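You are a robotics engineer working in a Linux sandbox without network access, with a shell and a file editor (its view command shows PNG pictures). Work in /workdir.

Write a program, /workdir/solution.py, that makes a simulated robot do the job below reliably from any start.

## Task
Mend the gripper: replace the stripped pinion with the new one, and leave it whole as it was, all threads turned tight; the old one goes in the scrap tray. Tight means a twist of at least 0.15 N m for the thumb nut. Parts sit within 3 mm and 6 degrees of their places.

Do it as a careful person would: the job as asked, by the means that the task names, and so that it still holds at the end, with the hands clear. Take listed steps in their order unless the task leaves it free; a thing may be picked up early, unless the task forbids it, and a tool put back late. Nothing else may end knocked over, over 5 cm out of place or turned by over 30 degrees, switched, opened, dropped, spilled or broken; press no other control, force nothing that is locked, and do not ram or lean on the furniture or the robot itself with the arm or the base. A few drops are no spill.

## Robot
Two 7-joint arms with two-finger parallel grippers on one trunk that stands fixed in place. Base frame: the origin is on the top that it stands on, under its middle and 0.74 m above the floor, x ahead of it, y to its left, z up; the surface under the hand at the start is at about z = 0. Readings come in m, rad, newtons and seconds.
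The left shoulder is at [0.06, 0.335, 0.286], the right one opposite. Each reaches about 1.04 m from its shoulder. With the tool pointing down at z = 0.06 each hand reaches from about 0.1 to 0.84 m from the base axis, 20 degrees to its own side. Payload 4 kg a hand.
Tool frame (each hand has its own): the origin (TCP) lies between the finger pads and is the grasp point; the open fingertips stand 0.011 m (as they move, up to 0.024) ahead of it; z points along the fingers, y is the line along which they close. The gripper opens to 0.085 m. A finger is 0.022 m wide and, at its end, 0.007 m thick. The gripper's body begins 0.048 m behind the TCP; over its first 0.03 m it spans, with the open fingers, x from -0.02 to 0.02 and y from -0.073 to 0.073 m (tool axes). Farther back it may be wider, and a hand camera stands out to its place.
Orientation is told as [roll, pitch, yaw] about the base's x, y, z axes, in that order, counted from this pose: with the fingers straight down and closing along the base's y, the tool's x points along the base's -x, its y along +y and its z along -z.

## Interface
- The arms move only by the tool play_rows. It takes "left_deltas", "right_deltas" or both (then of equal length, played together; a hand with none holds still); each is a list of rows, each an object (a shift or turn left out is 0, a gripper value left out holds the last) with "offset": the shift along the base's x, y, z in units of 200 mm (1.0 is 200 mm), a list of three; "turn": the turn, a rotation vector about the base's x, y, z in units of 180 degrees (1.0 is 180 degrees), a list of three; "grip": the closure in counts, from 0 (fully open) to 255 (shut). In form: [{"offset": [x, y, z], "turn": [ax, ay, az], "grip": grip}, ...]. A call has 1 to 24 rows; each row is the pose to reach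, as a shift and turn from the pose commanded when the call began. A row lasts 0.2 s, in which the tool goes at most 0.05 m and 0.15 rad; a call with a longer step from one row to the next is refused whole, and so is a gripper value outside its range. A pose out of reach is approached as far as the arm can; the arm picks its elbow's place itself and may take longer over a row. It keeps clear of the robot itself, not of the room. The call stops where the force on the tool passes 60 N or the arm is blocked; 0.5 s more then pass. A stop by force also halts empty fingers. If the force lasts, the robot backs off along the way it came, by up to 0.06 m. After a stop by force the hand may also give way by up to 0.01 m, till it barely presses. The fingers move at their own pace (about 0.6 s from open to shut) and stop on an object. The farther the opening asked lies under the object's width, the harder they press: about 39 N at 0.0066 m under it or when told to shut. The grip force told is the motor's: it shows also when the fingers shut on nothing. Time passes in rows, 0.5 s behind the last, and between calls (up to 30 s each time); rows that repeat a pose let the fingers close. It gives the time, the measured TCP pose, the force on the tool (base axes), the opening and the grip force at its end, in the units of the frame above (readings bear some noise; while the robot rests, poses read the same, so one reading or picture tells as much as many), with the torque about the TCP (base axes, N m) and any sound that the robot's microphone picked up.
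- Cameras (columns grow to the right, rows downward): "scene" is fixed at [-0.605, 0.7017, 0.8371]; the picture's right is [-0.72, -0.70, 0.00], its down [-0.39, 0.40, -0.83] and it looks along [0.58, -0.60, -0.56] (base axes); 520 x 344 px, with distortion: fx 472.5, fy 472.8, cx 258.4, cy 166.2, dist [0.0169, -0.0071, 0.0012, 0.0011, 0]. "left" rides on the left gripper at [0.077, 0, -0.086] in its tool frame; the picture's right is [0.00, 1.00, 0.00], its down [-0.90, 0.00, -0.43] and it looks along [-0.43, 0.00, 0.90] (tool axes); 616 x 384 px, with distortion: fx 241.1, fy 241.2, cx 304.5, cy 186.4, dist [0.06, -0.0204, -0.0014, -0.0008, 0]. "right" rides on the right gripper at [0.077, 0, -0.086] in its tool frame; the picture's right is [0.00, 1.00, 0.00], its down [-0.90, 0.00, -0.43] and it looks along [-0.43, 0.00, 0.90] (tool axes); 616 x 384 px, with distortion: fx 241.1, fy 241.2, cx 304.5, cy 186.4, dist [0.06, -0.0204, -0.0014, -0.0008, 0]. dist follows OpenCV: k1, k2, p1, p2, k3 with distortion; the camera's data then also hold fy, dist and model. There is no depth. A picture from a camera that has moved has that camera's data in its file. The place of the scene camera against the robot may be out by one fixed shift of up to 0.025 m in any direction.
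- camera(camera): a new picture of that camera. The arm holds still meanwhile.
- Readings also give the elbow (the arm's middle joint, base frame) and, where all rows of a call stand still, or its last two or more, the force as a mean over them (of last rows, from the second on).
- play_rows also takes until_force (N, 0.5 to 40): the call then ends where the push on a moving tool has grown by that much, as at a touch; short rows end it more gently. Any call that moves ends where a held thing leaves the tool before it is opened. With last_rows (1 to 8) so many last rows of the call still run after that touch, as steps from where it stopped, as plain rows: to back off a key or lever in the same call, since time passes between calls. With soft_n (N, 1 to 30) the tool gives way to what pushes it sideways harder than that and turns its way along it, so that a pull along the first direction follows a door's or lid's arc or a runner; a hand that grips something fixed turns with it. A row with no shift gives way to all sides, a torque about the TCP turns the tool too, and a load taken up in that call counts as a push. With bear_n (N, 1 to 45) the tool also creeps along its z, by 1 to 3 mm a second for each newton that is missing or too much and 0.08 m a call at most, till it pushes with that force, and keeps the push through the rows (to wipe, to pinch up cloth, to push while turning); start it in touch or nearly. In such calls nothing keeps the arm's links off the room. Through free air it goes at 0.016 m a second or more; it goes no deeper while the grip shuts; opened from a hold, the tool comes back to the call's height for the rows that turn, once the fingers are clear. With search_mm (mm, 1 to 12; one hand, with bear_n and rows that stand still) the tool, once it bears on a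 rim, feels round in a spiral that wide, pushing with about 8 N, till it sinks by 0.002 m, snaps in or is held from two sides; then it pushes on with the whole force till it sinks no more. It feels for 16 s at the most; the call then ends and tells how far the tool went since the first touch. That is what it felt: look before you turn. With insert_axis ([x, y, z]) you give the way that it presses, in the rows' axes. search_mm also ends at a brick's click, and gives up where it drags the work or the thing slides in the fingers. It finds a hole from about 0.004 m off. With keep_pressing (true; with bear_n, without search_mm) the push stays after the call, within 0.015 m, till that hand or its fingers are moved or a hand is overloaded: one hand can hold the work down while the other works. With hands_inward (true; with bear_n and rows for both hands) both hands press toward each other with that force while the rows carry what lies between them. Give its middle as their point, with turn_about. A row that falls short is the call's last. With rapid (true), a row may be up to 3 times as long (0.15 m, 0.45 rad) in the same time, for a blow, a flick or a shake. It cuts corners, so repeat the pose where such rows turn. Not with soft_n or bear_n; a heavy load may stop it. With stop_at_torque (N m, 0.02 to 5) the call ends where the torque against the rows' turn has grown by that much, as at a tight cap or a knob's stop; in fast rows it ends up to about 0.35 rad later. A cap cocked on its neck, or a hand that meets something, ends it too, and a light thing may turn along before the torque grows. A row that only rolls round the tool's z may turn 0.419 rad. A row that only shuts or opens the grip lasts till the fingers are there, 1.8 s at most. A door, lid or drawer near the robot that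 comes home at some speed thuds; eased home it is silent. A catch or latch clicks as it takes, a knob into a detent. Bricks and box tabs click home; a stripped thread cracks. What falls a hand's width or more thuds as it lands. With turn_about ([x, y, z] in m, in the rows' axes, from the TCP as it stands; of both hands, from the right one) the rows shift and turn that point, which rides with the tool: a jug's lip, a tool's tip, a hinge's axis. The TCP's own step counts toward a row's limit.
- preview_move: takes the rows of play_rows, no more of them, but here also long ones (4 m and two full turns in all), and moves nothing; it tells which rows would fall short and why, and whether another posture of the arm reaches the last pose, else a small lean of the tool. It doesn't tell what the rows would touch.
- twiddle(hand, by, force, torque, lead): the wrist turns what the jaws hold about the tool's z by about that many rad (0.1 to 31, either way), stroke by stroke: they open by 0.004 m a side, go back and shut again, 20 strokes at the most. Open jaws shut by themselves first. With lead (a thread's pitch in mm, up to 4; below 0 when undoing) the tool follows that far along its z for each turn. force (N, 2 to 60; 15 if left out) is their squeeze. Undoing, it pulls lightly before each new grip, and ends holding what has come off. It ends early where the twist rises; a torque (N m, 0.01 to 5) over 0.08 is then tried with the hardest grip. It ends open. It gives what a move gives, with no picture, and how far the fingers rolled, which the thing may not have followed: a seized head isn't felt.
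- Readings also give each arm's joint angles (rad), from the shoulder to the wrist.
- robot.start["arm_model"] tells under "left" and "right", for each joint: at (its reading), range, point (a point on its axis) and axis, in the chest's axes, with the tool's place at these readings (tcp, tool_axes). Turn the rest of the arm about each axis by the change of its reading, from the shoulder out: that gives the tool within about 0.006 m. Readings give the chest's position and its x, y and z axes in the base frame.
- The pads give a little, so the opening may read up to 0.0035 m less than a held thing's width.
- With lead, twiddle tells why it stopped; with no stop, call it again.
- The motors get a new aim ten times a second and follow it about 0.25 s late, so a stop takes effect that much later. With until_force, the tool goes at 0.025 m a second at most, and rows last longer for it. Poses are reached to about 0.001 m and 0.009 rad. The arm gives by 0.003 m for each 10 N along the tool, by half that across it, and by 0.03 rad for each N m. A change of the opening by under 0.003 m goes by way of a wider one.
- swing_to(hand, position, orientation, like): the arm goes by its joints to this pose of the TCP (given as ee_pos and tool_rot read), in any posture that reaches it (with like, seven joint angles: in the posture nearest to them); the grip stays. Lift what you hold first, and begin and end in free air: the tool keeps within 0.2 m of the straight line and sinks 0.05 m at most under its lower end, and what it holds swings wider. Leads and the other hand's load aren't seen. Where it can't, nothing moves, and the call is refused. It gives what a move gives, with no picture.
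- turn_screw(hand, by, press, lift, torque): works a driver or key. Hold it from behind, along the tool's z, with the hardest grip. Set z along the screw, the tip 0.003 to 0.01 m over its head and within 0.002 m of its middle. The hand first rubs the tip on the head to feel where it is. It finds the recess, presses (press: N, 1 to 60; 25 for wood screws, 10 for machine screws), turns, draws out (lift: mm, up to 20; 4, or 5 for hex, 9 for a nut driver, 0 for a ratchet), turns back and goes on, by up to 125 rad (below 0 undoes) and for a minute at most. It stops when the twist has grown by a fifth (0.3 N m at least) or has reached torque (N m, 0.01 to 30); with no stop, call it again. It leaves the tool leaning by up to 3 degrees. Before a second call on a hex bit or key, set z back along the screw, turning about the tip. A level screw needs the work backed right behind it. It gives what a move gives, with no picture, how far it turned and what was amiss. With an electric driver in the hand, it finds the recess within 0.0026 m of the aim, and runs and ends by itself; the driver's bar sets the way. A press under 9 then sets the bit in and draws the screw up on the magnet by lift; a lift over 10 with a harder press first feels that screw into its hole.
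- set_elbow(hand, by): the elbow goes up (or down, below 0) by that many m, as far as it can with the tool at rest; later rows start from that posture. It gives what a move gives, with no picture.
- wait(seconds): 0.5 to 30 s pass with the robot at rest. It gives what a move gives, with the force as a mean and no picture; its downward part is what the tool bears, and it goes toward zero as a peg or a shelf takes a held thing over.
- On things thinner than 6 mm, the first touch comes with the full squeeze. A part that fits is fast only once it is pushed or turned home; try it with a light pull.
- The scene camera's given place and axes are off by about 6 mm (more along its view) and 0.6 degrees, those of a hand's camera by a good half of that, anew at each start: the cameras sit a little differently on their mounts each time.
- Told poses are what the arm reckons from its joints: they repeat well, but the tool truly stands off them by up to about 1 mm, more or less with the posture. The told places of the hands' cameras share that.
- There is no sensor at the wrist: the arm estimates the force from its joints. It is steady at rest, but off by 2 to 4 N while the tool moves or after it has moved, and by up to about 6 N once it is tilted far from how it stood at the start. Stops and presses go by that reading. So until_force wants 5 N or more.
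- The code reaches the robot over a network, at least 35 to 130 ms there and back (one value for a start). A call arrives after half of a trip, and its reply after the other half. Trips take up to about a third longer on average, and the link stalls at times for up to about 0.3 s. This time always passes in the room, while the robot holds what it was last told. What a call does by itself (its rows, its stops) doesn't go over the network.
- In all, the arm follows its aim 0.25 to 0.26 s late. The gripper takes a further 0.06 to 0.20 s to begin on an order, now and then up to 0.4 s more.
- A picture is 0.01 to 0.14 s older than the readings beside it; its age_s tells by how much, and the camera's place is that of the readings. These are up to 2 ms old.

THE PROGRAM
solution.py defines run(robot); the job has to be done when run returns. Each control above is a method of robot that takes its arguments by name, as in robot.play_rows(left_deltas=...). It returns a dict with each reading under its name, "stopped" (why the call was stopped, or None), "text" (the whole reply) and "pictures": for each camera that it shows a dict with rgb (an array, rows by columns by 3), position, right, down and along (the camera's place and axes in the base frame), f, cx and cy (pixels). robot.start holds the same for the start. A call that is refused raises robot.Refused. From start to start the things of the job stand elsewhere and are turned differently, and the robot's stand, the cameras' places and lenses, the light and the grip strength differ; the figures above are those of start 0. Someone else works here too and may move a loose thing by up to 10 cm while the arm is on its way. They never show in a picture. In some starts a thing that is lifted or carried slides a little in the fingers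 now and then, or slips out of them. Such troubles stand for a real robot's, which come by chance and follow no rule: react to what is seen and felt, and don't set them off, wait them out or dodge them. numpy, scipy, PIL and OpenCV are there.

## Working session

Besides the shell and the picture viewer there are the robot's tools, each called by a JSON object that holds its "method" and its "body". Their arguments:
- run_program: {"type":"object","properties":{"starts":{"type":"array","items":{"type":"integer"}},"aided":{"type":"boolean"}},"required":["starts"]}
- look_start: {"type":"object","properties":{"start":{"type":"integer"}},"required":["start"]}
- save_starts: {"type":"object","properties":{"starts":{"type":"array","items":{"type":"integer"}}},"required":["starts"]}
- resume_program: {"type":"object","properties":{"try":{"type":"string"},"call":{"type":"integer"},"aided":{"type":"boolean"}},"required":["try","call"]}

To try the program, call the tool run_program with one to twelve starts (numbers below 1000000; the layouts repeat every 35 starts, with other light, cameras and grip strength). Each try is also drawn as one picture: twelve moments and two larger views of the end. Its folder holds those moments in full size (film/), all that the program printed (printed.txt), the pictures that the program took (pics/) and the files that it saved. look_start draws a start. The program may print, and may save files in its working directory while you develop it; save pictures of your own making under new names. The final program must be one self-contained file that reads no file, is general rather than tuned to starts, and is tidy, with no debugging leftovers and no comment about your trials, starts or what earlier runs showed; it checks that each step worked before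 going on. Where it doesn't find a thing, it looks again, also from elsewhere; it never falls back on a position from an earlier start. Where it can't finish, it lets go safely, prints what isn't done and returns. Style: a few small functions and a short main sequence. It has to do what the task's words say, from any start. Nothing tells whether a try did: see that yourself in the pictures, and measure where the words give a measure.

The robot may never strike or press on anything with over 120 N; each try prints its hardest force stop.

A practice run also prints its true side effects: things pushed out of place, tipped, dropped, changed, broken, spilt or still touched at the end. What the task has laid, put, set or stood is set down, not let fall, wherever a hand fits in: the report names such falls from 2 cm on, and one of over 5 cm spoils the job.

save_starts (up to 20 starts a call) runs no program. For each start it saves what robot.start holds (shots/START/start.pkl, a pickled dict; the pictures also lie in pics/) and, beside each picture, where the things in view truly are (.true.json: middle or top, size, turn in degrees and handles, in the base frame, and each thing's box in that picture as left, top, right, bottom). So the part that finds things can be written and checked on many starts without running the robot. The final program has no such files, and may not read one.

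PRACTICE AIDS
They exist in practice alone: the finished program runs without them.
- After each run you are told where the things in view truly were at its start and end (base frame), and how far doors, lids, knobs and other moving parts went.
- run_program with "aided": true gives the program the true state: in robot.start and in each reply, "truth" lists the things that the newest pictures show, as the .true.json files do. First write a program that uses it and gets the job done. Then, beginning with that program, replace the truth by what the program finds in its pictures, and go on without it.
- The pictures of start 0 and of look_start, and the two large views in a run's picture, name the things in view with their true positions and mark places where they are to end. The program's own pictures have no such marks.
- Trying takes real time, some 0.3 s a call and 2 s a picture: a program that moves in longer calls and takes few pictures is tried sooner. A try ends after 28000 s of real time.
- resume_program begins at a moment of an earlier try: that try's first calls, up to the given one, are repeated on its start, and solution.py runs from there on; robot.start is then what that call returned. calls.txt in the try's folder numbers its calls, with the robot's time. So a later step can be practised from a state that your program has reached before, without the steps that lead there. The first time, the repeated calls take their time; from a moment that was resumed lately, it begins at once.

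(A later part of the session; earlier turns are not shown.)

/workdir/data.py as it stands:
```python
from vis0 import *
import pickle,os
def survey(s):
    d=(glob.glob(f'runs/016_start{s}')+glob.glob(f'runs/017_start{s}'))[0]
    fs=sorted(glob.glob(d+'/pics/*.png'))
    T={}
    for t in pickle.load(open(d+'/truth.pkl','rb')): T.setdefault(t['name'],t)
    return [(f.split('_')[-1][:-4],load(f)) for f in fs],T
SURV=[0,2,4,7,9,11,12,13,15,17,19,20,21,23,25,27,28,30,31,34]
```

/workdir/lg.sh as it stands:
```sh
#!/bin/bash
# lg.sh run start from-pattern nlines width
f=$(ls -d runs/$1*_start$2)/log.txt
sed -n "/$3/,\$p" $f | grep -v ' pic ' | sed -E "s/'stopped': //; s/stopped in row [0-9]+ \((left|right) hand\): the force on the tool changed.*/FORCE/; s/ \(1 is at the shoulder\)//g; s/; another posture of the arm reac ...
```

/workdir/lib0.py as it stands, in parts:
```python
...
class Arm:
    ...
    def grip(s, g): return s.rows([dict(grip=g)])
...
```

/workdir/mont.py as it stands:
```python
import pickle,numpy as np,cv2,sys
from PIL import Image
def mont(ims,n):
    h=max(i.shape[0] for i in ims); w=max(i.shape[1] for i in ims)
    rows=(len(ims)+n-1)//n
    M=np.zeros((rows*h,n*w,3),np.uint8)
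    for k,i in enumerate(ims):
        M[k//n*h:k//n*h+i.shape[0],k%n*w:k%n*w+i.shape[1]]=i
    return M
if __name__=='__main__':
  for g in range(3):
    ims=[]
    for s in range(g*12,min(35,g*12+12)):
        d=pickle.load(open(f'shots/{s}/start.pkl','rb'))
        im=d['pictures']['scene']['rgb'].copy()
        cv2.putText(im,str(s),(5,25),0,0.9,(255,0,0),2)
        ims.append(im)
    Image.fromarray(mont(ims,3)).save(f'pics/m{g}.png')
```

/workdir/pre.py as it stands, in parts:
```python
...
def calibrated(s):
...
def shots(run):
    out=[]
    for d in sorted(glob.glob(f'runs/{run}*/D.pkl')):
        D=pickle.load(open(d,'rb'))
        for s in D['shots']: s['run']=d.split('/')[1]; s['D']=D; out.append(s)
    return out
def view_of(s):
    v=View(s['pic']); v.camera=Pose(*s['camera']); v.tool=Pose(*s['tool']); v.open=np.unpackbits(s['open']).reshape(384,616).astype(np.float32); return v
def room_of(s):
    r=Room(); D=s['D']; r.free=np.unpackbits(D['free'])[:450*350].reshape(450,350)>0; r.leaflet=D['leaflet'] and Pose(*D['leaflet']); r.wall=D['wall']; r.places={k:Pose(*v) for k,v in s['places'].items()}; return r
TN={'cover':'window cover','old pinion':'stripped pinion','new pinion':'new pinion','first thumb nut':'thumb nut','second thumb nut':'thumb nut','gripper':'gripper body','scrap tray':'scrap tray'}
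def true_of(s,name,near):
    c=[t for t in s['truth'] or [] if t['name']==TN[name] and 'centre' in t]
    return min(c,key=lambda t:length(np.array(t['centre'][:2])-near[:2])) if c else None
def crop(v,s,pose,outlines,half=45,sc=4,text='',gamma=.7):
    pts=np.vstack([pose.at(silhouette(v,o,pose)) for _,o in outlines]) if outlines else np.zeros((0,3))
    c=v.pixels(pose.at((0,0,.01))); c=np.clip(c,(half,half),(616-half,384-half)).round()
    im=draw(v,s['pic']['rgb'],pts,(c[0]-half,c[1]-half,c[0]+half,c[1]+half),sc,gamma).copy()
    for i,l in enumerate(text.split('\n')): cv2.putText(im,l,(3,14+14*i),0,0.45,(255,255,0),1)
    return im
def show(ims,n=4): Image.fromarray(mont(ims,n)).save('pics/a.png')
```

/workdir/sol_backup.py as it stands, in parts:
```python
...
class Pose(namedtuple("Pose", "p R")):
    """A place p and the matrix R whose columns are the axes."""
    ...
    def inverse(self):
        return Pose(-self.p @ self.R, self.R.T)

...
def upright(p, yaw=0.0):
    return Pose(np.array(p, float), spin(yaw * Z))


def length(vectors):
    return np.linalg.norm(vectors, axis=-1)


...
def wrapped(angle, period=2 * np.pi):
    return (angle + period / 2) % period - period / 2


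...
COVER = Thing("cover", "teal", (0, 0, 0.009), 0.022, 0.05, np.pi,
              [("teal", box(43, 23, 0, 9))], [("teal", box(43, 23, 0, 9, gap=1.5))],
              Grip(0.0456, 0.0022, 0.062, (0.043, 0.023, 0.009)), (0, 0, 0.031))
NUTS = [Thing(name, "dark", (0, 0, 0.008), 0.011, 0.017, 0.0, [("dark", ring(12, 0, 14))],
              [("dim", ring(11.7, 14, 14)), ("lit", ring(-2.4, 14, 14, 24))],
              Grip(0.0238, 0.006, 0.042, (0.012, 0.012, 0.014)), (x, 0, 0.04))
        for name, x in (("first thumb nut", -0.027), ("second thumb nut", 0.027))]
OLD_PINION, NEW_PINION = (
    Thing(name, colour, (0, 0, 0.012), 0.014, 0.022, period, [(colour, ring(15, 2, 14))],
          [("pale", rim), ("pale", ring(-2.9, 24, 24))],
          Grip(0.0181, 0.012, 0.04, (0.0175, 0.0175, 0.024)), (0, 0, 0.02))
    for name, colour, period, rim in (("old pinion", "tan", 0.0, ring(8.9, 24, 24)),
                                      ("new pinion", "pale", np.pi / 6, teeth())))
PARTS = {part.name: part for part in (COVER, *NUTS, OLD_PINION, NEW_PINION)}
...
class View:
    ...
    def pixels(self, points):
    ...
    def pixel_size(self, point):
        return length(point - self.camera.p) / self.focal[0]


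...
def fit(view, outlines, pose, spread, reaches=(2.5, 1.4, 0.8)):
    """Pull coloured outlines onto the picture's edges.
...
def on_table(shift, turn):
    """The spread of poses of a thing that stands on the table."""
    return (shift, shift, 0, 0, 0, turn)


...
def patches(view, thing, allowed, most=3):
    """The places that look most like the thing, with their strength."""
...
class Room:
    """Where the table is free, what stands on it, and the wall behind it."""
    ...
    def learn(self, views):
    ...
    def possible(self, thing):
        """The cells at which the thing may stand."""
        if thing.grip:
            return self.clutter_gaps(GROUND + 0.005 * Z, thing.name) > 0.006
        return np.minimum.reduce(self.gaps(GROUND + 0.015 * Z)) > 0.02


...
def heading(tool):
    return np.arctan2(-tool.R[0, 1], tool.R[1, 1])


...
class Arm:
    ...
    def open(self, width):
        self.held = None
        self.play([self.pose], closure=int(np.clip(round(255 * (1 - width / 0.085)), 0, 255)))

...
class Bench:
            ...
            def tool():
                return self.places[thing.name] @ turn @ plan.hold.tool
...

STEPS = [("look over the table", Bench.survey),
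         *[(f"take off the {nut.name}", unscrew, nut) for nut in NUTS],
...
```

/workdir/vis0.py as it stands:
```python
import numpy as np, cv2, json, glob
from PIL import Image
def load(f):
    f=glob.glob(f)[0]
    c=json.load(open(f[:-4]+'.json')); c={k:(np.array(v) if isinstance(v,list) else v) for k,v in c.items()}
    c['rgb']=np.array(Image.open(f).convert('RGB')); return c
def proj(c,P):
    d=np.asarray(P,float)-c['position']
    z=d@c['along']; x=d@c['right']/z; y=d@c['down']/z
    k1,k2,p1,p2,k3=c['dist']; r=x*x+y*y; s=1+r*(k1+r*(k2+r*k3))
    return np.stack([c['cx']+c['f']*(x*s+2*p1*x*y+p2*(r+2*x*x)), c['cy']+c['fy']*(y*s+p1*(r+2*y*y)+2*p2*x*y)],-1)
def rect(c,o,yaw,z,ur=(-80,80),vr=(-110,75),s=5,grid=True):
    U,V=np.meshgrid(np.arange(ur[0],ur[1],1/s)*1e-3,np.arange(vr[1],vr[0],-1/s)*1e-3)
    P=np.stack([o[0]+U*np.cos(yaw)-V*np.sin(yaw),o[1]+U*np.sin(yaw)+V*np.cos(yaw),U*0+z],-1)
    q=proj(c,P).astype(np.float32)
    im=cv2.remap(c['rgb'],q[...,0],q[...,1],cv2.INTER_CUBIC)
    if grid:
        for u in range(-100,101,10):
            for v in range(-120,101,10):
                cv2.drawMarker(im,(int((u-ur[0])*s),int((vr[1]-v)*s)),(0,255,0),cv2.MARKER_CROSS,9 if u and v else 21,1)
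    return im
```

```bash
cd /workdir && ./lg.sh 025 27 'fit the new' 22 170; echo; ./lg.sh 025 6 'put the cover' 40 150 | cut -c1-150 | sed -n '9,34p'
```

```text
==== fit the new pinion t=635.6 cpu=20 fitter=right
  #180 t639.9 r  p[.2129,.1111,.1144] r[.002,.003,-.515] w.03 F[-.2,-.8,.2] Mz.06 q7 1.199 
     spot gripper [.1838 .1271 .    ] -> [.1839 .127  .    ] 15.6
  #182 t644.5 r  p[.2128,.1109,.1146] r[.004,.003,-.517] w.04 F[-.3,-1.9,.2] Mz.08 q7 1.196 
  #184 t648.6 r  p[-.065,.2711,.1077] r[.0,-.496,1.049] w.04 F[-.5,.2,2.6] Mz.07 q7 1.396 
     spot new pinion [-.0427  .3087  .    ] -> [-.0417  .3101  .    ] -3.1
  #186 t65.0 r  p[-.0556,.2887,.0781] r[.002,-.497,.995] w.04 F[-.4,-1.7,2.1] Mz.15 q7 1.353 
     spot new pinion [-.0417  .3101  .    ] -> [-.0421  .3101  .    ] -3.2
  #188 t651.2 r  p[-.0536,.2939,.0644] r[.0,-.504,.99] w.04 F[-.3,.3,2.0] Mz.0 q7 1.326 
  #189 t653.2 r {'until_force': 6} p[-.0445,.3062,.0372] r[.0,-.502,.99] w.0396 F[-.5,-.7,2.6] Mz.01 q7 1.318 
  #190 t654.5 r  p[-.0444,.3061,.0372] r[.0,-.502,.99] w.0181 F[-.3,-1.3,2.7] Mz.01 q7 1.318 
  #191 t655.8 r  p[-.0441,.3061,.0981] r[.0,-.502,.988] w.0181 F[.6,.1,1.7] Mz-.07 q7 1.436 
  preview short ['row 2,3 (row 2: the arm would meet the other arm; short by .02 m and .681 rad AP)']
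  #195 t66.5 r  p[-.1248,.2252,.3705] r[.0,-.501,.991] w.0181 F[-1.3,.9,.5] Mz-.15 q7 1.548 
  REFUSED swing_to it found no way there; nothing moved
==== SETBACK swing_to was refused: it found no way there; nothing moved t=66.5 cpu=25 fitter=right
  #196 t661.4 r  p[-.1246,.2256,.37] r[.0,-.503,.99] w.0181 F[-.2,1.4,.6] Mz-.1 q7 1.545 
  REFUSED swing_to it found no way there; nothing moved
==== SETBACK swing_to was refused: it found no way there; nothing moved t=661.4 cpu=26 fitter=right
  #197 t663.5 r  p[-.1246,.2256,.37] r[.0,-.503,.99] w.0181 F[-.5,1.0,.8] Mz-.08 q7 1.545 
  REFUSED swing_to it found no way there; nothing moved
==== SETBACK swing_to was refused: it found no way there; nothing moved t=663.5 cpu=27 fitter=right

  #239 t662.8 l  p[.3013,-.0842,.0531] r[.003,-.003,.382] w.0616 F[-.4,.4,-.6] Mz.16 q7 1.3 
  #240 t664.6 l {'until_force': 6} p[.3009,-.0839,.0235] r[.003,-.003,.382] w.0616 F[-1.3,-1.0,.7] Mz.17 q7 1.274 
  #241 t666.3 l  p[.3009,-.0837,.0236] r[.003,-.004,.375] w.0456 F[-.9,-1.2,-.4] Mz.13 q7 1.279 
  #242 t667.6 l  p[.3013,-.0837,.0833] r[.003,-.004,.375] w.0456 F[-1.5,-.8,-.9] Mz-.01 q7 1.33 
  #244 t67.1 l  p[.2171,-.2046,.0828] r[-.009,.003,1.424] w.0456 F[.6,-.7,.6] Mz.24 q7 .29 
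  #246 t671.3 l  p[.2172,-.2049,.0758] r[.0,-.002,1.431] w.0456 F[-.7,-1.6,2.3] Mz.19 q7 .286 
  #247 t673.1 l {'until_force': 6} p[.2172,-.2049,.0577] r[.0,.0,1.431] w.0456 F[-1.8,.7,3.6] Mz.28 q7 .281 {"FORCE
     short 3.6
  #248 t674.6 l {'bear_n': 8} p[.2172,-.205,.0576] r[.0,.002,1.431] w.0456 F[-2.0,1.7,7.0] Mz.24 q7 .283 
  #249 t675.7 l {'until_force': 6} p[.2171,-.2051,.0577] r[.0,.0,1.431] w.0456 F[-1.7,1.4,2.8] Mz.24 q7 .281 {"FORCE
     short 3.6
  #250 t683.1 l {'bear_n': 8,'search_mm': 3} p[.2126,-.1974,.0581] r[.0,.011,1.417] w.0456 F[-5.0,-4.1,4.6] Mz.05 q7 .286 {'the left tool went since t
  #251 t684.3 l {'until_force': 6} p[.2129,-.1977,.0578] r[.0,.007,1.417] w.0456 F[-2.8,-.1,1.3] Mz-.02 q7 .284 {"FORCE
     short 3.7
==== SETBACK the cover does not go in t=684.3 cpu=31 fitter=left
  #252 t686.0 l  p[.2126,-.1971,.0832] r[.002,.007,1.417] w.0456 F[-1.1,-.6,-.1] Mz-.01 q7 .29 
  #254 t688.6 l  p[.2524,-.0515,.0838] r[-.002,.005,1.951] w.0456 F[-.3,.1,-.1] Mz-.1 q7 .005 
  #255 t689.5 l  p[.2514,-.0524,.0529] r[-.003,.004,1.95] w.0456 F[-1.4,-.3,.8] Mz.23 q7 -.007 
  #256 t691.5 l {'until_force': 6} p[.2518,-.052,.0266] r[-.002,.004,1.948] w.0456 F[-2.5,-.9,2.9] Mz.06 q7 -.012 {"FORCE
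  #257 t692.5 l  p[.2518,-.052,.0265] r[-.002,.004,1.948] w.0576 F[-2.6,-1.0,2.2] Mz.04 q7 -.012 
  #258 t693.8 l  p[.2517,-.0519,.0872] r[.001,.0,1.95] w.0576 F[.0,.2,1.3] Mz-.05 q7 .003 
  #260 t695.6 l  p[.2211,-.1715,.1141] r[.002,-.005,1.426] w.0576 F[-2.0,-2.1,1.7] Mz.12 q7 .298 
     spot gripper [ .2171 -.2047  .    ] -> [ .2127 -.1987  .    ] -98.5
  #262 t697.1 l  p[.2212,-.1713,.1146] r[.002,-.002,1.43] w.0624 F[-2.7,-.5,1.0] Mz.12 q7 .297 
  #264 t698.9 l  p[.2525,-.0515,.1039] r[.002,.003,1.957] w.0624 F[-.8,.0,1.1] Mz.06 q7 -.005 
     spot cover [ .252 -.052  .   ] -> [ .252  -.0525  .    ] -68.3
```

```bash
cd /workdir && sed -n '/fit the new/,/screw the first/p' runs/025_start0/log.txt | sed -E 's/ r\[[^,]*, [^,]*,/ r[/; s/short ra.*(new pini[^ ]* [^ ]* [^ ]* y[^ ]*).*(window c[^ ]* [^ ]* [^ ]* y[^ ]*).*/\1 \2/; s/play_ //; s/0\././g' | cut -c1-160 | sed -n '14,60p'
```

```text
  #232 t653.1 l  p[.1939, -.0263, .1151] r[ 1.789] w.0396 F[-3.5, .1, -3.4] Mz-.13 q7 .124 
  #234 t655.9 l  p[.1981, -.2829, .1082] r[ -3.14] w.0396 F[-1.5, -.4, -1.3] Mz-.18 q7 -1.023 
  #235 pic left gripper [.207, -.059, .025] y-77 new pini[.154, -.287, .012] y72 window c[.091, -.182, .005] y-47
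     spot new pinion [ .1534 -.2833  .    ] -> [ .1524 -.2855  .    ] 12.6
  #236 t657.3 l  p[.1783, -.2799, .0778] r[ -2.925] w.0396 F[-1.1, -.6, -2.3] Mz-.17 q7 -1.082 
  #237 pic left gripper [.207, -.059, .025] y-77 new pini[.154, -.287, .012] y72 window c[.091, -.182, .005] y-47
     spot new pinion [ .1524 -.2855  .    ] -> [ .1531 -.2857  .    ] 12.6
  #238 t658.5 l  p[.1718, -.2815, .0638] r[ -2.923] w.0396 F[-2.3, .5, -1.2] Mz-.21 q7 -1.077 
  #239 t66.3 l {'until_force': 6} p[.1584, -.2845, .037] r[ -2.923] w.0396 F[-.7, -.6, .9] Mz-.04 q7 -1.066 
  #240 t661.4 l  p[.1585, -.2843, .0379] r[ -2.923] w.018 F[-.7, .2, .6] Mz-.13 q7 -1.068 
  #241 t662.8 l  p[.1582, -.2843, .0985] r[ -2.923] w.018 F[-1.3, -.7, -2.1] Mz-.22 q7 -1.131 
  #243 t664.2 l  p[.1927, -.227, .0976] r[ -2.916] w.018 F[-1.6, .8, -1.6] Mz.04 q7 -1.009 
  #244 t665.2 l  p[.1932, -.2265, .0677] r[ -2.918] w.018 F[-2.4, -.8, -2.8] Mz-.24 q7 -.972 
  #245 t667.4 l {'until_force': 6} p[.1932, -.2273, .0379] r[ -2.918] w.018 F[-2.2, .4, -.4] Mz.03 q7 -.934 {'stopped': "stopped in row 7 (left hand): the force
  #246 t668.8 l  p[.1932, -.2273, .0378] r[ -2.918] w.0296 F[-2.0, .0, -1.2] Mz.03 q7 -.934 
  #247 t67.0 l  p[.221, -.2204, .0912] r[ -2.919] w.0296 F[-1.4, .5, -3.5] Mz-.2 q7 -.965 
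  #248 t671.2 l  p[.2206, -.2205, .0909] r[ -2.918] w.0396 F[-.8, .1, -2.8] Mz-.16 q7 -.965 
  #250 t674.7 l  p[.1881, -.2283, .1153] r[ 1.796] w.0396 F[-1.1, -.3, -1.3] Mz.01 q7 .002 
  #251 pic left gripper [.207, -.059, .025] y-77 new pini[.189, -.229, .012] y72 window c[.091, -.182, .005] y-47
     spot new pinion [ .188 -.228  .   ] -> [ .1894 -.2272  .    ] -167.5
  #252 t676.0 l  p[.1889, -.227, .081] r[ 1.791] w.0396 F[-1.5, -.6, -1.8] Mz.05 q7 .007 
  #253 pic left gripper [.207, -.059, .025] y-77 new pini[.189, -.229, .012] y72 window c[.091, -.182, .005] y-47
     spot new pinion [ .1894 -.2272  .    ] -> [ .1892 -.2273  .    ] -167.8
  #254 t677.2 l  p[.1896, -.2276, .0656] r[ 1.789] w.0396 F[-1.5, -.9, -2.9] Mz.06 q7 .009 
  #255 t678.9 l {'until_force': 6} p[.1891, -.2276, .0357] r[ 1.789] w.0396 F[-.6, -.8, -1.1] Mz-.04 q7 .007 
  #256 t68.1 l  p[.1892, -.2276, .0356] r[ 1.789] w.018 F[-1.4, -1.4, -.7] Mz.04 q7 .007 
  #257 t681.4 l  p[.1893, -.2275, .0958] r[ 1.789] w.018 F[-2.3, .4, -2.2] Mz-.07 q7 .003 
  #259 t683.2 l  p[.2, -.0574, .0955] r[ 1.789] w.0176 F[-.8, -.9, -2.7] Mz-.22 q7 .124 
  #260 pic left gripper [.207, -.059, .025] y-77 new pini[.2, -.059, .073] y63 window c[.091, -.182, .005] y-47
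  #261 t684.2 l  p[.1999, -.0581, .0767] r[ 1.789] w.0176 F[-2.6, .5, -2.9] Mz.03 q7 .12 
  #262 t685.7 l {'until_force': 6} p[.2002, -.0587, .0644] r[ 1.79] w.0176 F[-1.7, -1.3, -2.8] Mz.06 q7 .113 {'stopped': "stopped in row 5 (left hand): the forc
     short 8.8
  #263 t687.1 l {'bear_n': 8} p[.2002, -.0588, .0641] r[ 1.794] w.0176 F[-3.7, 2.0, 7.4] Mz.12 q7 .108 
  #264 t688.1 l {'until_force': 6} p[.2002, -.0586, .0638] r[ 1.794] w.0176 F[-2.7, -.3, -3.2] Mz-.03 q7 .106 {'stopped': "stopped in row 2 (left hand): the for
     short 8.2
  #265 t69.2 l {'bear_n': 6} p[.2005, -.059, .0548] r[ 1.789] w.0176 F[-.9, -1.7, 4.3] Mz.28 q7 .106 
  #266 t691.2 l {'until_force': 6} p[.2004, -.0586, .0547] r[ 1.789] w.0176 F[-.8, -2.3, -1.6] Mz.07 q7 .106 {'stopped': "stopped in row 2 (left hand): the forc
     short -.9
  #267 t692.0 l  p[.2002, -.0586, .0555] r[ 1.789] w.0176 F[-.7, -1.9, -2.6] Mz.04 q7 .106 
  #268 t693.4 l  p[.2001, -.0583, .0556] r[ 1.794] w.0276 F[-.2, -1.0, -3.4] Mz-.07 q7 .105 
  #269 t694.6 l  p[.2003, -.0576, .1101] r[ 1.794] w.0276 F[-1.8, -1.9, -2.6] Mz-.08 q7 .106 
==== put the cover back t=694.6 cpu=38 fitter=left
  #271 t695.4 l  p[.1926, -.0257, .1145] r[ 1.794] w.0276 F[-1.5, -1.5, -1.9] Mz-.01 q7 .113 
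  #272 pic left gripper [.207, -.059, .025] y-77 new pini[.2, -.06, .032] y61 window c[.091, -.182, .005] y-47
     spot gripper [ .2001 -.0582  .    ] -> [ .2006 -.0582  .    ] -77.2
  #273 t696.9 l  p[.1927, -.0255, .1147] r[ 1.794] w.0624 F[-1.2, -2.0, -1.7] Mz-.13 q7 .113 
  #275 t698.5 l  p[.0913, -.18, .1024] r[ 2.318] w.0624 F[.3, -1.3, -3.9] Mz.1 q7 -.613 
```

```bash
cd /workdir && sed -n '/fit the new/,/put the cover/p' runs/025_start9/log.txt | grep -E 'spot|SETB| pic ' | sed -E 's/(pic [a-z]*).*(new pini[^ ]* [^ ]* [^ ]* y[^ ]*).*/\1 \2/; t; s/(pic [a-z]*).*/\1/' | cut -c1-110 | awk '/ pic /{printf "%s;", $1 substr($3,1,1) ($4?"+":""); next} {print}' | head -40
```

```text
#199l+;     spot gripper [ 0.2022 -0.2183  0.    ] -> [ 0.2025 -0.2177  0.    ] -111.6
#203l+;     spot new pinion [0.4228 0.2263 0.    ] -> None
#206l+;#210l+;     spot new pinion [0.4215 0.2229 0.    ] -> None
#213l+;#217l+;     spot new pinion [0.5374 0.206  0.    ] -> None
#220l+;#224l+;     spot new pinion [0.5384 0.2083 0.    ] -> None
#227l+;#230l+;#234l+;#235s+;#240l+;     spot new pinion [0.3545 0.2841 0.    ] -> None
#243l+;#247l+;     spot new pinion [0.4488 0.2177 0.    ] -> None
#250l+;#253l+;#256l+;#257s+;==== SETBACK the new pinion could not be made out t=677.7 cpu=30 fitter=left
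#261l+;     spot gripper [ 0.2025 -0.2177  0.    ] -> [ 0.2025 -0.2175  0.    ] -111.6
#265l+;     spot new pinion [0.3545 0.2841 0.    ] -> None
#268l+;#272l+;     spot new pinion [0.4198 0.2233 0.    ] -> None
#275l+;#279l+;     spot new pinion [0.4211 0.2233 0.    ] -> None
#282l+;#285l+;#288l+;#289s+;#293l+;#297l+;     spot new pinion [ 0.2456 -0.1638  0.    ] -> None
#300l+;#303l+;==== SETBACK the new pinion could not be made out t=722.6 cpu=38 fitter=left
#306l+;     spot gripper [ 0.2025 -0.2175  0.    ] -> [ 0.2024 -0.2174  0.    ] -111.7
#310l+;     spot new pinion [ 0.2456 -0.1647  0.    ] -> None
#313l+;#317l+;     spot new pinion [ 0.1433 -0.2555  0.    ] -> None
#320l+;#323l+;==== SETBACK the left arm was stopped: left hand out of reach, approached as far as the arm can t=756.2 cpu=48
#333l+;     spot gripper [ 0.2024 -0.2174  0.    ] -> [ 0.2025 -0.2173  0.    ] -111.6
#337l+;     spot new pinion [ 0.2556 -0.2346  0.    ] -> None
#340l+;#344l+;     spot new pinion [ 0.2426 -0.1686  0.    ] -> None
#347l+;#350l+;#354l+;     spot new pinion [ 0.2464 -0.1648  0.    ] -> None
#357l+;#361l+;     spot new pinion [ 0.1859 -0.1492  0.    ] -> None
#364l+;#368l+;     spot new pinion [ 0.2545 -0.2372  0.    ] -> None
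#371l+;#374l+;#377l+;#378s+;==== SETBACK the new pinion could not be made out t=806.0 cpu=60 fitter=left
#382l+;     spot gripper [ 0.2025 -0.2173  0.    ] -> [ 0.2026 -0.2175  0.    ] -111.6
#392r+;     spot new pinion [-0.0527 -0.4943  0.    ] -> [-0.0488 -0.495   0.    ] -2.2
#394r+;     spot new pinion [-0.0488 -0.495   0.    ] -> [-0.0471 -0.5519  0.    ] -5.9
#399r+;     spot new pinion [-0.0471 -0.5519  0.    ] -> [-0.0443 -0.5908  0.    ] -10.3
#403r+;     spot new pinion [-0.0443 -0.5908  0.    ] -> [-0.0437 -0.5905  0.    ] -9.9
#405r+;     spot new pinion [-0.0437 -0.5905  0.    ] -> [-0.0442 -0.5904  0.    ] -10.2
#425l+;     spot new pinion [ 0.204 -0.1    0.   ] -> [ 0.2046 -0.0994  0.    ] -111.2
#427l+;     spot new pinion [ 0.2046 -0.0994  0.    ] -> [ 0.2044 -0.0994  0.    ] -111.2
#434l+;
```

```bash
cd /workdir && cat > t.py <<'E'
from pre import *
ims=[]
for s in shots('024')+shots('025'):
    if s['held'] and s['held'][0] in('new pinion','cover') and s['step'] in('fit the new pinion','put the cover back'):
        th=PARTS[s['held'][0]]; v=view_of(s); pose=v.tool@Pose(*s['held'][1]).inverse()
        t=true_of(s,th.name,pose.p)
        if not t: continue
        v.open[:]=1
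        per=np.pi/6 if th is NEW_PINION else np.pi
        seen,share=fit(v,th.fine,pose,on_table(0.005,0.26 if th is NEW_PINION else .08))
        tp=np.array(t['centre'])-th.grip.size[2]/2*Z
        print(s['run'][4:],th.name[:3],'true',((tp-pose.p)@v.tool.R*1000).round(1),'%5.1f'%np.degrees(wrapped(np.radians(t['yaw'])-pose.yaw,per)),t.get('tilt'),'| seen',((seen.p-pose.p)@v.tool.R*1000).round(1)[:2],'%5.1f %.2f'%(np.degrees(wrapped(seen.yaw-pose.yaw,per)),share), '| tool-part %.0f'%((np.degrees(heading(v.tool))-t['yaw'])%180))
        if len(ims)<6: ims.append(crop(v,s,seen,th.fine,half=85,sc=3))
show(ims,3)
E
python3 t.py | sort -k2,2 -s
```

```text
start12 cov true [-0.3  0.3  0. ]   0.3 0 | seen [-1.6 -0.3]   3.5 0.27 | tool-part 180
start2 cov true [ 0.5  0.1 -0.2]   0.3 0 | seen [6.9 1.9]  -0.3 0.16 | tool-part 180
start4 cov true [ 0.3  0.2 -0.2]   0.3 0 | seen [0.6 0.3]  -3.6 0.40 | tool-part 180
start7 cov true [-0.5  0.1  0.4]  -0.5 0 | seen [-1.2 -1.7]   1.9 0.32 | tool-part 0
start0 cov true [ 1.5 -0.3  0.6]   0.2 1 | seen [1.4 1.1]  -1.8 0.48 | tool-part 180
start1 cov true [-0.  -0.3  0.7]   0.6 0 | seen [-2.3  0.4]  -3.8 0.30 | tool-part 179
start10 cov true [ 1.  -0.1 -0.4]   0.5 1 | seen [-0.6 -0.7]   4.1 0.35 | tool-part 179
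start11 cov true [ 0.7 -0.5  0.4]   0.3 0 | seen [-2.4  0.9]  -2.8 0.36 | tool-part 180
start13 cov true [-0.5 -0.5  0.4]   0.5 0 | seen [ 0.1 -1.7]   0.2 0.26 | tool-part 180
start14 cov true [ 2.5 -0.5  0.4]   0.0 0 | seen [-0.8  0.4]  -3.8 0.35 | tool-part 180
start5 cov true [1.5 0.4 0.3]   0.6 0 | seen [-2.2  0.4]  -4.0 0.36 | tool-part 179
start6 cov true [0.9 0.3 3.4]   0.4 0 | seen [4.7 0.4]  -2.7 0.40 | tool-part 180
start8 cov true [ 0.2 -0.4 -0.2]  -0.8 0 | seen [-1.2 -0.2]  -3.4 0.34 | tool-part 1
start9 cov true [1.9 0.4 0.7]  -0.2 1 | seen [-1.1  0.7]  -2.7 0.41 | tool-part 0
start12 new true [-0.7 -0.4 -0.7]   0.6 0 | seen [-0.5  0.2]   1.0 0.29 | tool-part 119
start17 new true [ 0.3  0.9 -0.3]  -0.4 0 | seen [0.3 0.1]   0.6 0.44 | tool-part 120
start2 new true [ 0.3  0.  -1.1]   0.6 0 | seen [ 0.1 -0. ]  -0.4 0.33 | tool-part 149
start20 new true [-0.6  0.4 -1. ]  -1.0 1 | seen [-0.8  0.2]  -0.9 0.24 | tool-part 121
start4 new true [-0.5  0.2  0.2]  -0.2 0 | seen [ 0.1 -0. ]  -1.3 0.39 | tool-part 0
start7 new true [ 1.   0.2 -1.1]   0.2 0 | seen [0.7 0.1]  -0.2 0.38 | tool-part 120
start0 new true [ 1.6  0.5 -0.9]  -9.5 0 | seen [0.2 0.3]  -8.4 0.39 | tool-part 40
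start1 new true [ 0.7 -0.  -0.7]   0.7 1 | seen [0.6 0. ]   0.6 0.45 | tool-part 59
start10 new true [-0.2 -0.1 -0.7]  -0.4 1 | seen [-0.5 -0.1]  -0.6 0.42 | tool-part 0
start11 new true [ 0.8  0.  -0.7]   0.6 0 | seen [0.1 0. ]  -0.5 0.47 | tool-part 89
start13 new true [ 0.9  0.2 -0.3]   0.5 0 | seen [ 1.2 -0. ]   1.8 0.41 | tool-part 149
start14 new true [ 2.4 -0.1 -0.3]   0.3 1 | seen [ 1.8 -0. ]   0.2 0.41 | tool-part 120
start5 new true [-0.9  0.4 -0.4]  -0.5 1 | seen [-6.2  3. ] -12.8 0.22 | tool-part 150
start6 new true [ 0.4 -0.  -0.5]  -0.5 0 | seen [0.7 0.2]   0.9 0.36 | tool-part 121
start8 new true [-0.9  0.  -0.1]   0.4 0 | seen [0.  0.1]  -0.1 0.38 | tool-part 60
```

View /workdir/pics/a.png

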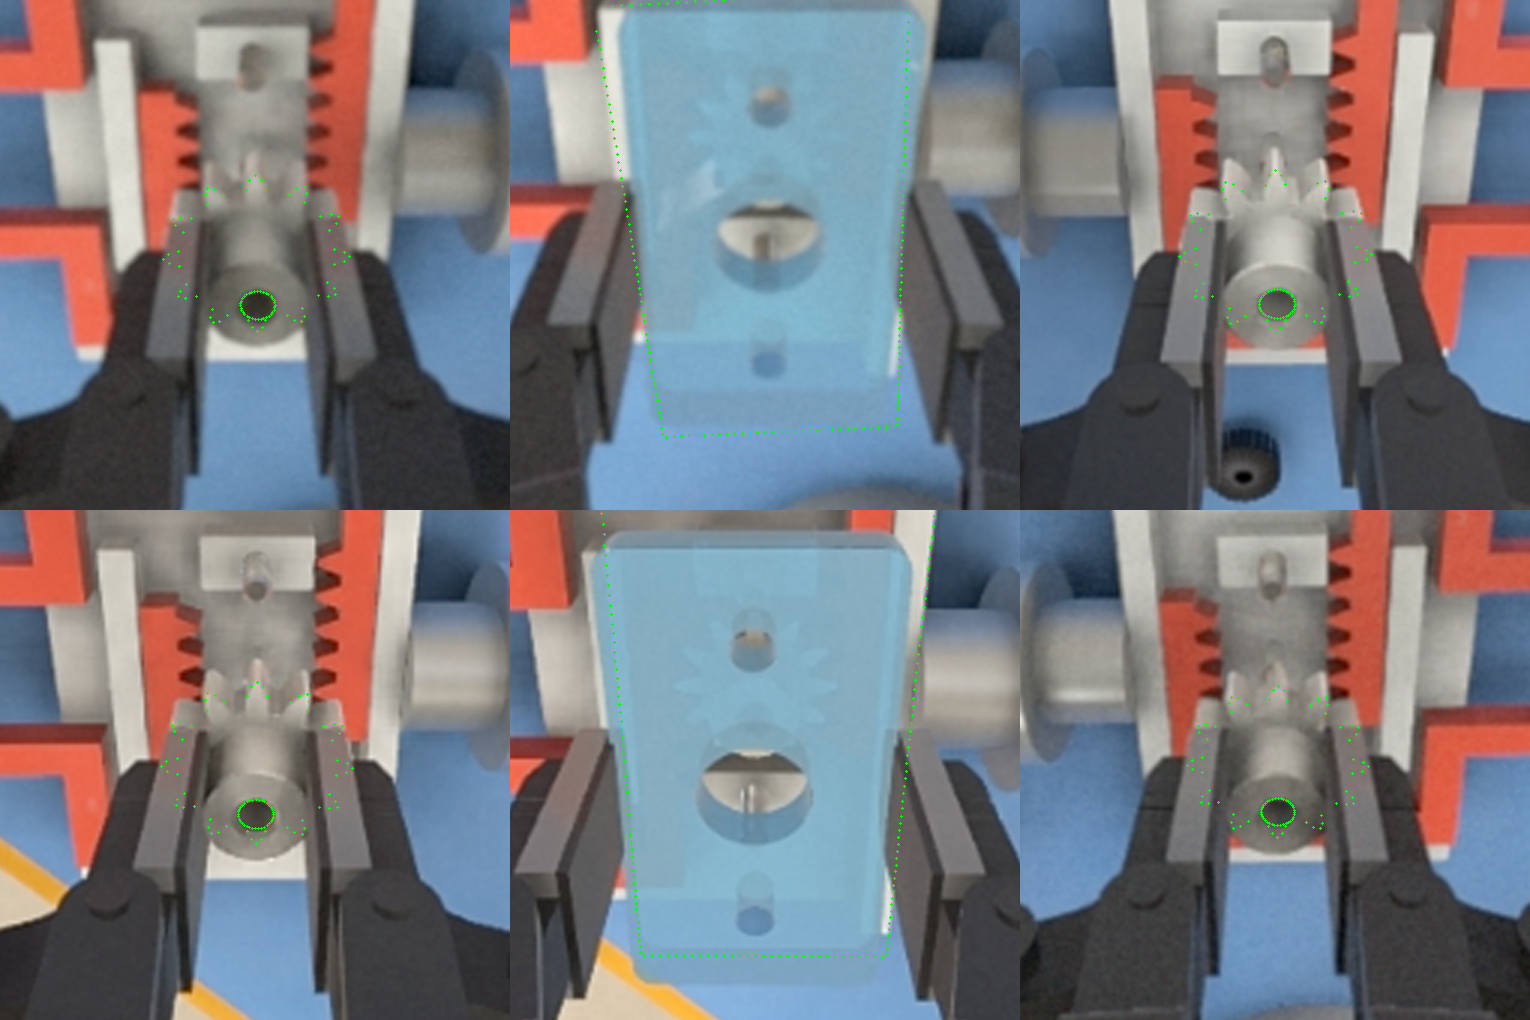

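```bash
cd /workdir && cat > t.py <<'E'
from pre import *
S=shots('025_start9'); ims=[]
for s in S[:6]+[x for x in S if x['n'] in (206,230,256)]:
    v=view_of(s); im=s['pic']['rgb'].copy()
    for p,c in (((-.05,-.495,.012),(0,255,0)),((.4228,.2263,.012),(255,0,0)),((.537,.206,.012),(255,0,0)),((.3545,.284,.012),(255,0,0))):
        q=v.pixels(np.array([p]))[0]; cv2.circle(im,tuple(q.round().astype(int)),14,c,1)
    ims.append(cv2.resize(im,None,fx=.8,fy=.8,interpolation=cv2.INTER_AREA))
show(ims,3)
E
python3 t.py
```

```text
(no output)
```

View /workdir/pics/a.png

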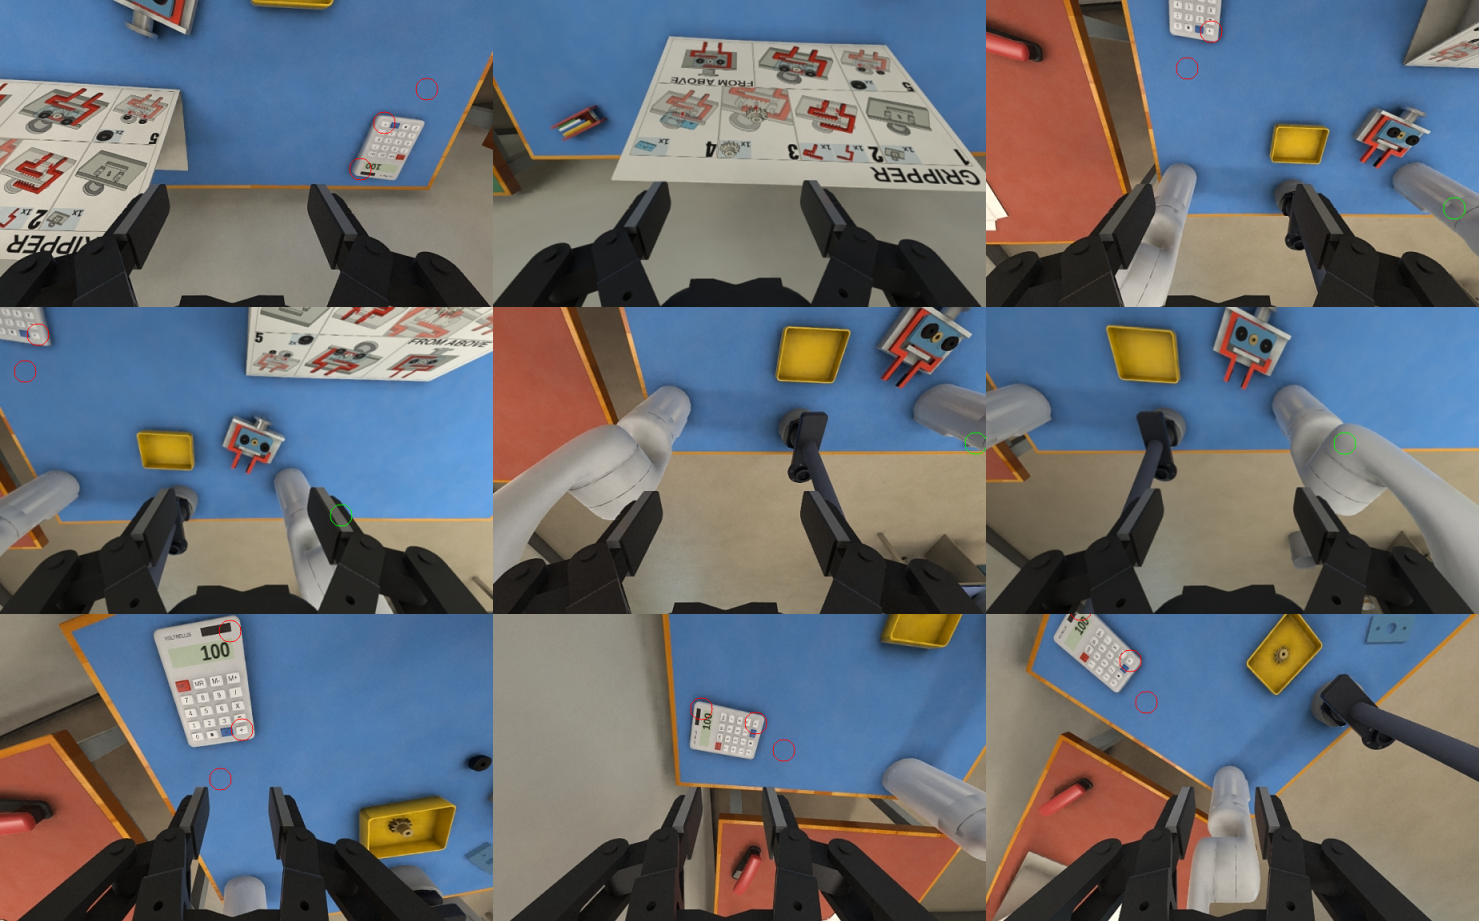

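```bash
cd /workdir && cat data.py | head -30; cat > t.py <<'E'
from pre import *
from multiprocessing import Pool
def one(s):
    try: V,T=calibrated(s)
    except Exception as e: return s,None
    t=[x for x in T if x['name']=='new pinion'] if isinstance(T,list) else T.get('new pinion')
    if isinstance(t,list): t=t[0] if t else None
    tp=np.array(t['centre']) if t else None
    room=Room(); room.learn(V); out=[]
    for i,v in enumerate(V):
        for place,st in patches(v,NEW_PINION,room.possible(NEW_PINION)):
            reach=max(1.5,.003/v.pixel_size(place))
            pose,share=fit(v,NEW_PINION.rough,upright(place),on_table(.4*NEW_PINION.patch,0),(reach,))
            if share>.6: out.append((tp is not None and length(pose.p[:2]-tp[:2])<.03,bool(v.doubt),st,share))
    return s,out
with Pool(4) as P:
    for s,o in P.map(one,sorted(SURV)):
        if o is None: print(s,None); continue
        f=lambda tr,sc:sorted([round(float(x[2]),2) for x in o if x[0]==tr and x[1]==sc],reverse=True)[:3]
        print(s,'true',f(1,0),f(1,1),' false',f(0,0),f(0,1))
E
nproc; python3 t.py
```

```text
from vis0 import *
import pickle,os
def survey(s):
    d=(glob.glob(f'runs/016_start{s}')+glob.glob(f'runs/017_start{s}'))[0]
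    fs=sorted(glob.glob(d+'/pics/*.png'))
    T={}
    for t in pickle.load(open(d+'/truth.pkl','rb')): T.setdefault(t['name'],t)
    return [(f.split('_')[-1][:-4],load(f)) for f in fs],T
SURV=[0,2,4,7,9,11,12,13,15,17,19,20,21,23,25,27,28,30,31,34]
2
0 true [1.2, 1.2, 1.19] []  false [0.56, 0.54, 0.54] [0.58, 0.57]
2 true [1.2, 1.19, 1.18] [1.03, 1.02]  false [0.61, 0.56, 0.54] [0.71, 0.71, 0.57]
4 true [1.2, 1.2, 1.18] [0.66, 0.57]  false [0.68, 0.65, 0.55] [0.56, 0.56, 0.45]
7 true [1.2, 1.2] []  false [0.75, 0.68, 0.65] [0.92, 0.64, 0.59]
9 true [] [0.96, 0.95]  false [0.62, 0.6, 0.59] [0.68, 0.68, 0.54]
11 true [1.2, 1.2, 1.19] [1.18, 1.18]  false [0.66, 0.62, 0.59] [0.54, 0.53]
12 true [0.87] []  false [0.74, 0.74, 0.61] []
13 true [1.2, 1.18, 1.15] [1.2, 1.2]  false [0.69, 0.6, 0.59] [0.62, 0.62, 0.56]
15 true [1.2, 1.2, 1.19] [0.94, 0.93]  false [0.65, 0.58, 0.58] [0.57, 0.57, 0.57]
17 true [1.2, 1.19, 1.12] []  false [0.74, 0.64, 0.62] [1.07, 0.65, 0.6]
19 true [1.2, 1.2, 1.19] [0.66, 0.51]  false [0.6, 0.58, 0.57] [0.52, 0.51, 0.5]
20 true [1.2, 1.19, 1.16] [1.02, 1.02]  false [0.64, 0.6, 0.59] [0.5, 0.5]
21 true [1.2, 0.91, 0.89] [1.2]  false [0.74, 0.64, 0.62] [0.67, 0.66, 0.58]
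23 true [1.2, 1.2, 1.18] [1.15, 1.15]  false [0.71, 0.65, 0.64] [0.63, 0.62, 0.51]
25 true [1.2, 1.16, 1.1] [1.2, 1.2]  false [0.6, 0.59, 0.59] [0.67, 0.67, 0.54]
27 true [1.14, 0.88] [0.95, 0.95, 0.64]  false [0.71, 0.69, 0.59] []
28 true [1.2, 1.2, 1.19] []  false [0.74, 0.72, 0.6] [1.1, 0.92, 0.51]
30 true [1.18, 0.86] []  false [0.73, 0.71, 0.6] [0.59, 0.58]
31 true [1.2, 0.92, 0.83] [0.78, 0.76]  false [0.69, 0.66, 0.66] [0.6, 0.59]
34 true [1.2, 1.1, 1.08] [0.9, 0.88]  false [0.71, 0.62, 0.6] [0.73, 0.71, 0.58]
```

```bash
cd /workdir && cat > t.py <<'E'
from pre import *
from multiprocessing import Pool
from collections import defaultdict
S=[s for s in shots('025')+shots('024') if s['truth'] and s['step']!='look over the table' and not s['held']]
import random; random.seed(0)
hi=[s for s in S if s['tool'][0][2]>.18]; lo=[s for s in S if .1<s['tool'][0][2]<=.18]
S=random.sample(hi,min(60,len(hi)))+random.sample(lo,80)
def one(i):
    s=S[i]; v=view_of(s); room=room_of(s); out=[]
    for th in (NUTS[0],COVER,OLD_PINION,NEW_PINION):
        for n in list(room.places):
            if n in PARTS: del room.places[n]
        T=[np.array(t['centre']) for t in s['truth'] if t['name']==TN[th.name] and 'centre' in t and t['centre'][2]<.0135]
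        got=set()
        for place,st in patches(v,th,room.possible(th)):
            k=[j for j,t in enumerate(T) if length(t[:2]-place[:2])<.025]
            got|=set(k); out.append((th.name,bool(k),st,length(place-v.camera.p),s['run'],s['n']))
        for j,t in enumerate(T):
            q=v.pixels(t[None])[0]
            if j not in got and 25<q[0]<590 and 25<q[1]<330 and v.open[int(q[1])-20:int(q[1])+20,int(q[0])-20:int(q[0])+20].min()>0: out.append((th.name,True,0,length(t-v.camera.p),s['run'],s['n']))
    return out
with Pool(2) as P: R=sum(P.map(one,range(len(S))),[])
for n in sorted({r[0] for r in R}):
    for tr in (True,False):
        x=np.array([r[2] for r in R if r[0]==n and r[1]==tr]); print(n,tr,len(x),np.percentile(x,[0,5,10,25,50,75,90,97,100]) if len(x) else '')
print([(r[0],r[4],r[5],round(r[2],2),round(r[3],2)) for r in R if r[1] and r[2]<.5][:14])
print([(r[0],r[4],r[5],round(r[2],2),round(r[3],2)) for r in R if not r[1] and r[2]>.78][:14])
E
python3 t.py
```

```text
cover True 60 [0.   0.4  0.56 0.67 0.79 0.9  1.01 1.03 1.04]
cover False 235 [0.08 0.09 0.1  0.12 0.2  0.29 0.42 0.5  0.84]
first thumb nut True 190 [0.08 0.12 0.17 0.36 0.98 1.18 1.2  1.2  1.2 ]
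first thumb nut False 191 [0.08 0.1  0.11 0.15 0.3  0.42 0.46 0.49 0.59]
new pinion True 57 [0.   0.33 0.35 0.64 0.92 1.19 1.2  1.2  1.2 ]
new pinion False 365 [0.14 0.18 0.23 0.27 0.35 0.46 0.55 0.63 0.77]
old pinion True 2 [0.99 0.99 1.   1.   1.01 1.02 1.02 1.02 1.03]
old pinion False 352 [0.08 0.09 0.1  0.14 0.22 0.29 0.32 0.34 0.4 ]
[('first thumb nut', '024_start23', 631, np.float32(0.42), np.float64(0.63)), ('first thumb nut', '024_start23', 631, np.float32(0.25), np.float64(0.6)), ('first thumb nut', '024_start23', 675, np.float32(0.28), np.float64(0.36)), ('cover', '024_start23', 423, np.float32(0.49), np.float64(0.6)), ('first thumb nut', '024_start23', 781, np.float32(0.44), np.float64(0.6)), ('first thumb nut', '024_start23', 781, np.float32(0.17), np.float64(0.63)), ('first thumb nut', '024_start23', 655, np.float32(0.43), np.float64(0.53)), ('first thumb nut', '024_start23', 768, np.float32(0.19), np.float64(0.67)), ('first thumb nut', '024_start23', 947, np.float32(0.35), np.float64(0.53)), ('first thumb nut', '024_start23', 802, np.float32(0.44), np.float64(0.53)), ('first thumb nut', '024_start23', 458, np.float32(0.46), np.float64(0.53)), ('first thumb nut', '025_start9', 350, np.float32(0.13), np.float64(0.35)), ('first thumb nut', '024_start23', 856, np.float32(0.3), np.float64(0.58)), ('new pinion', '024_start23', 856, np.float32(0.34), np.float64(0.66))]
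[('cover', '024_start23', 432, np.float32(0.84), np.float64(0.28))]
```

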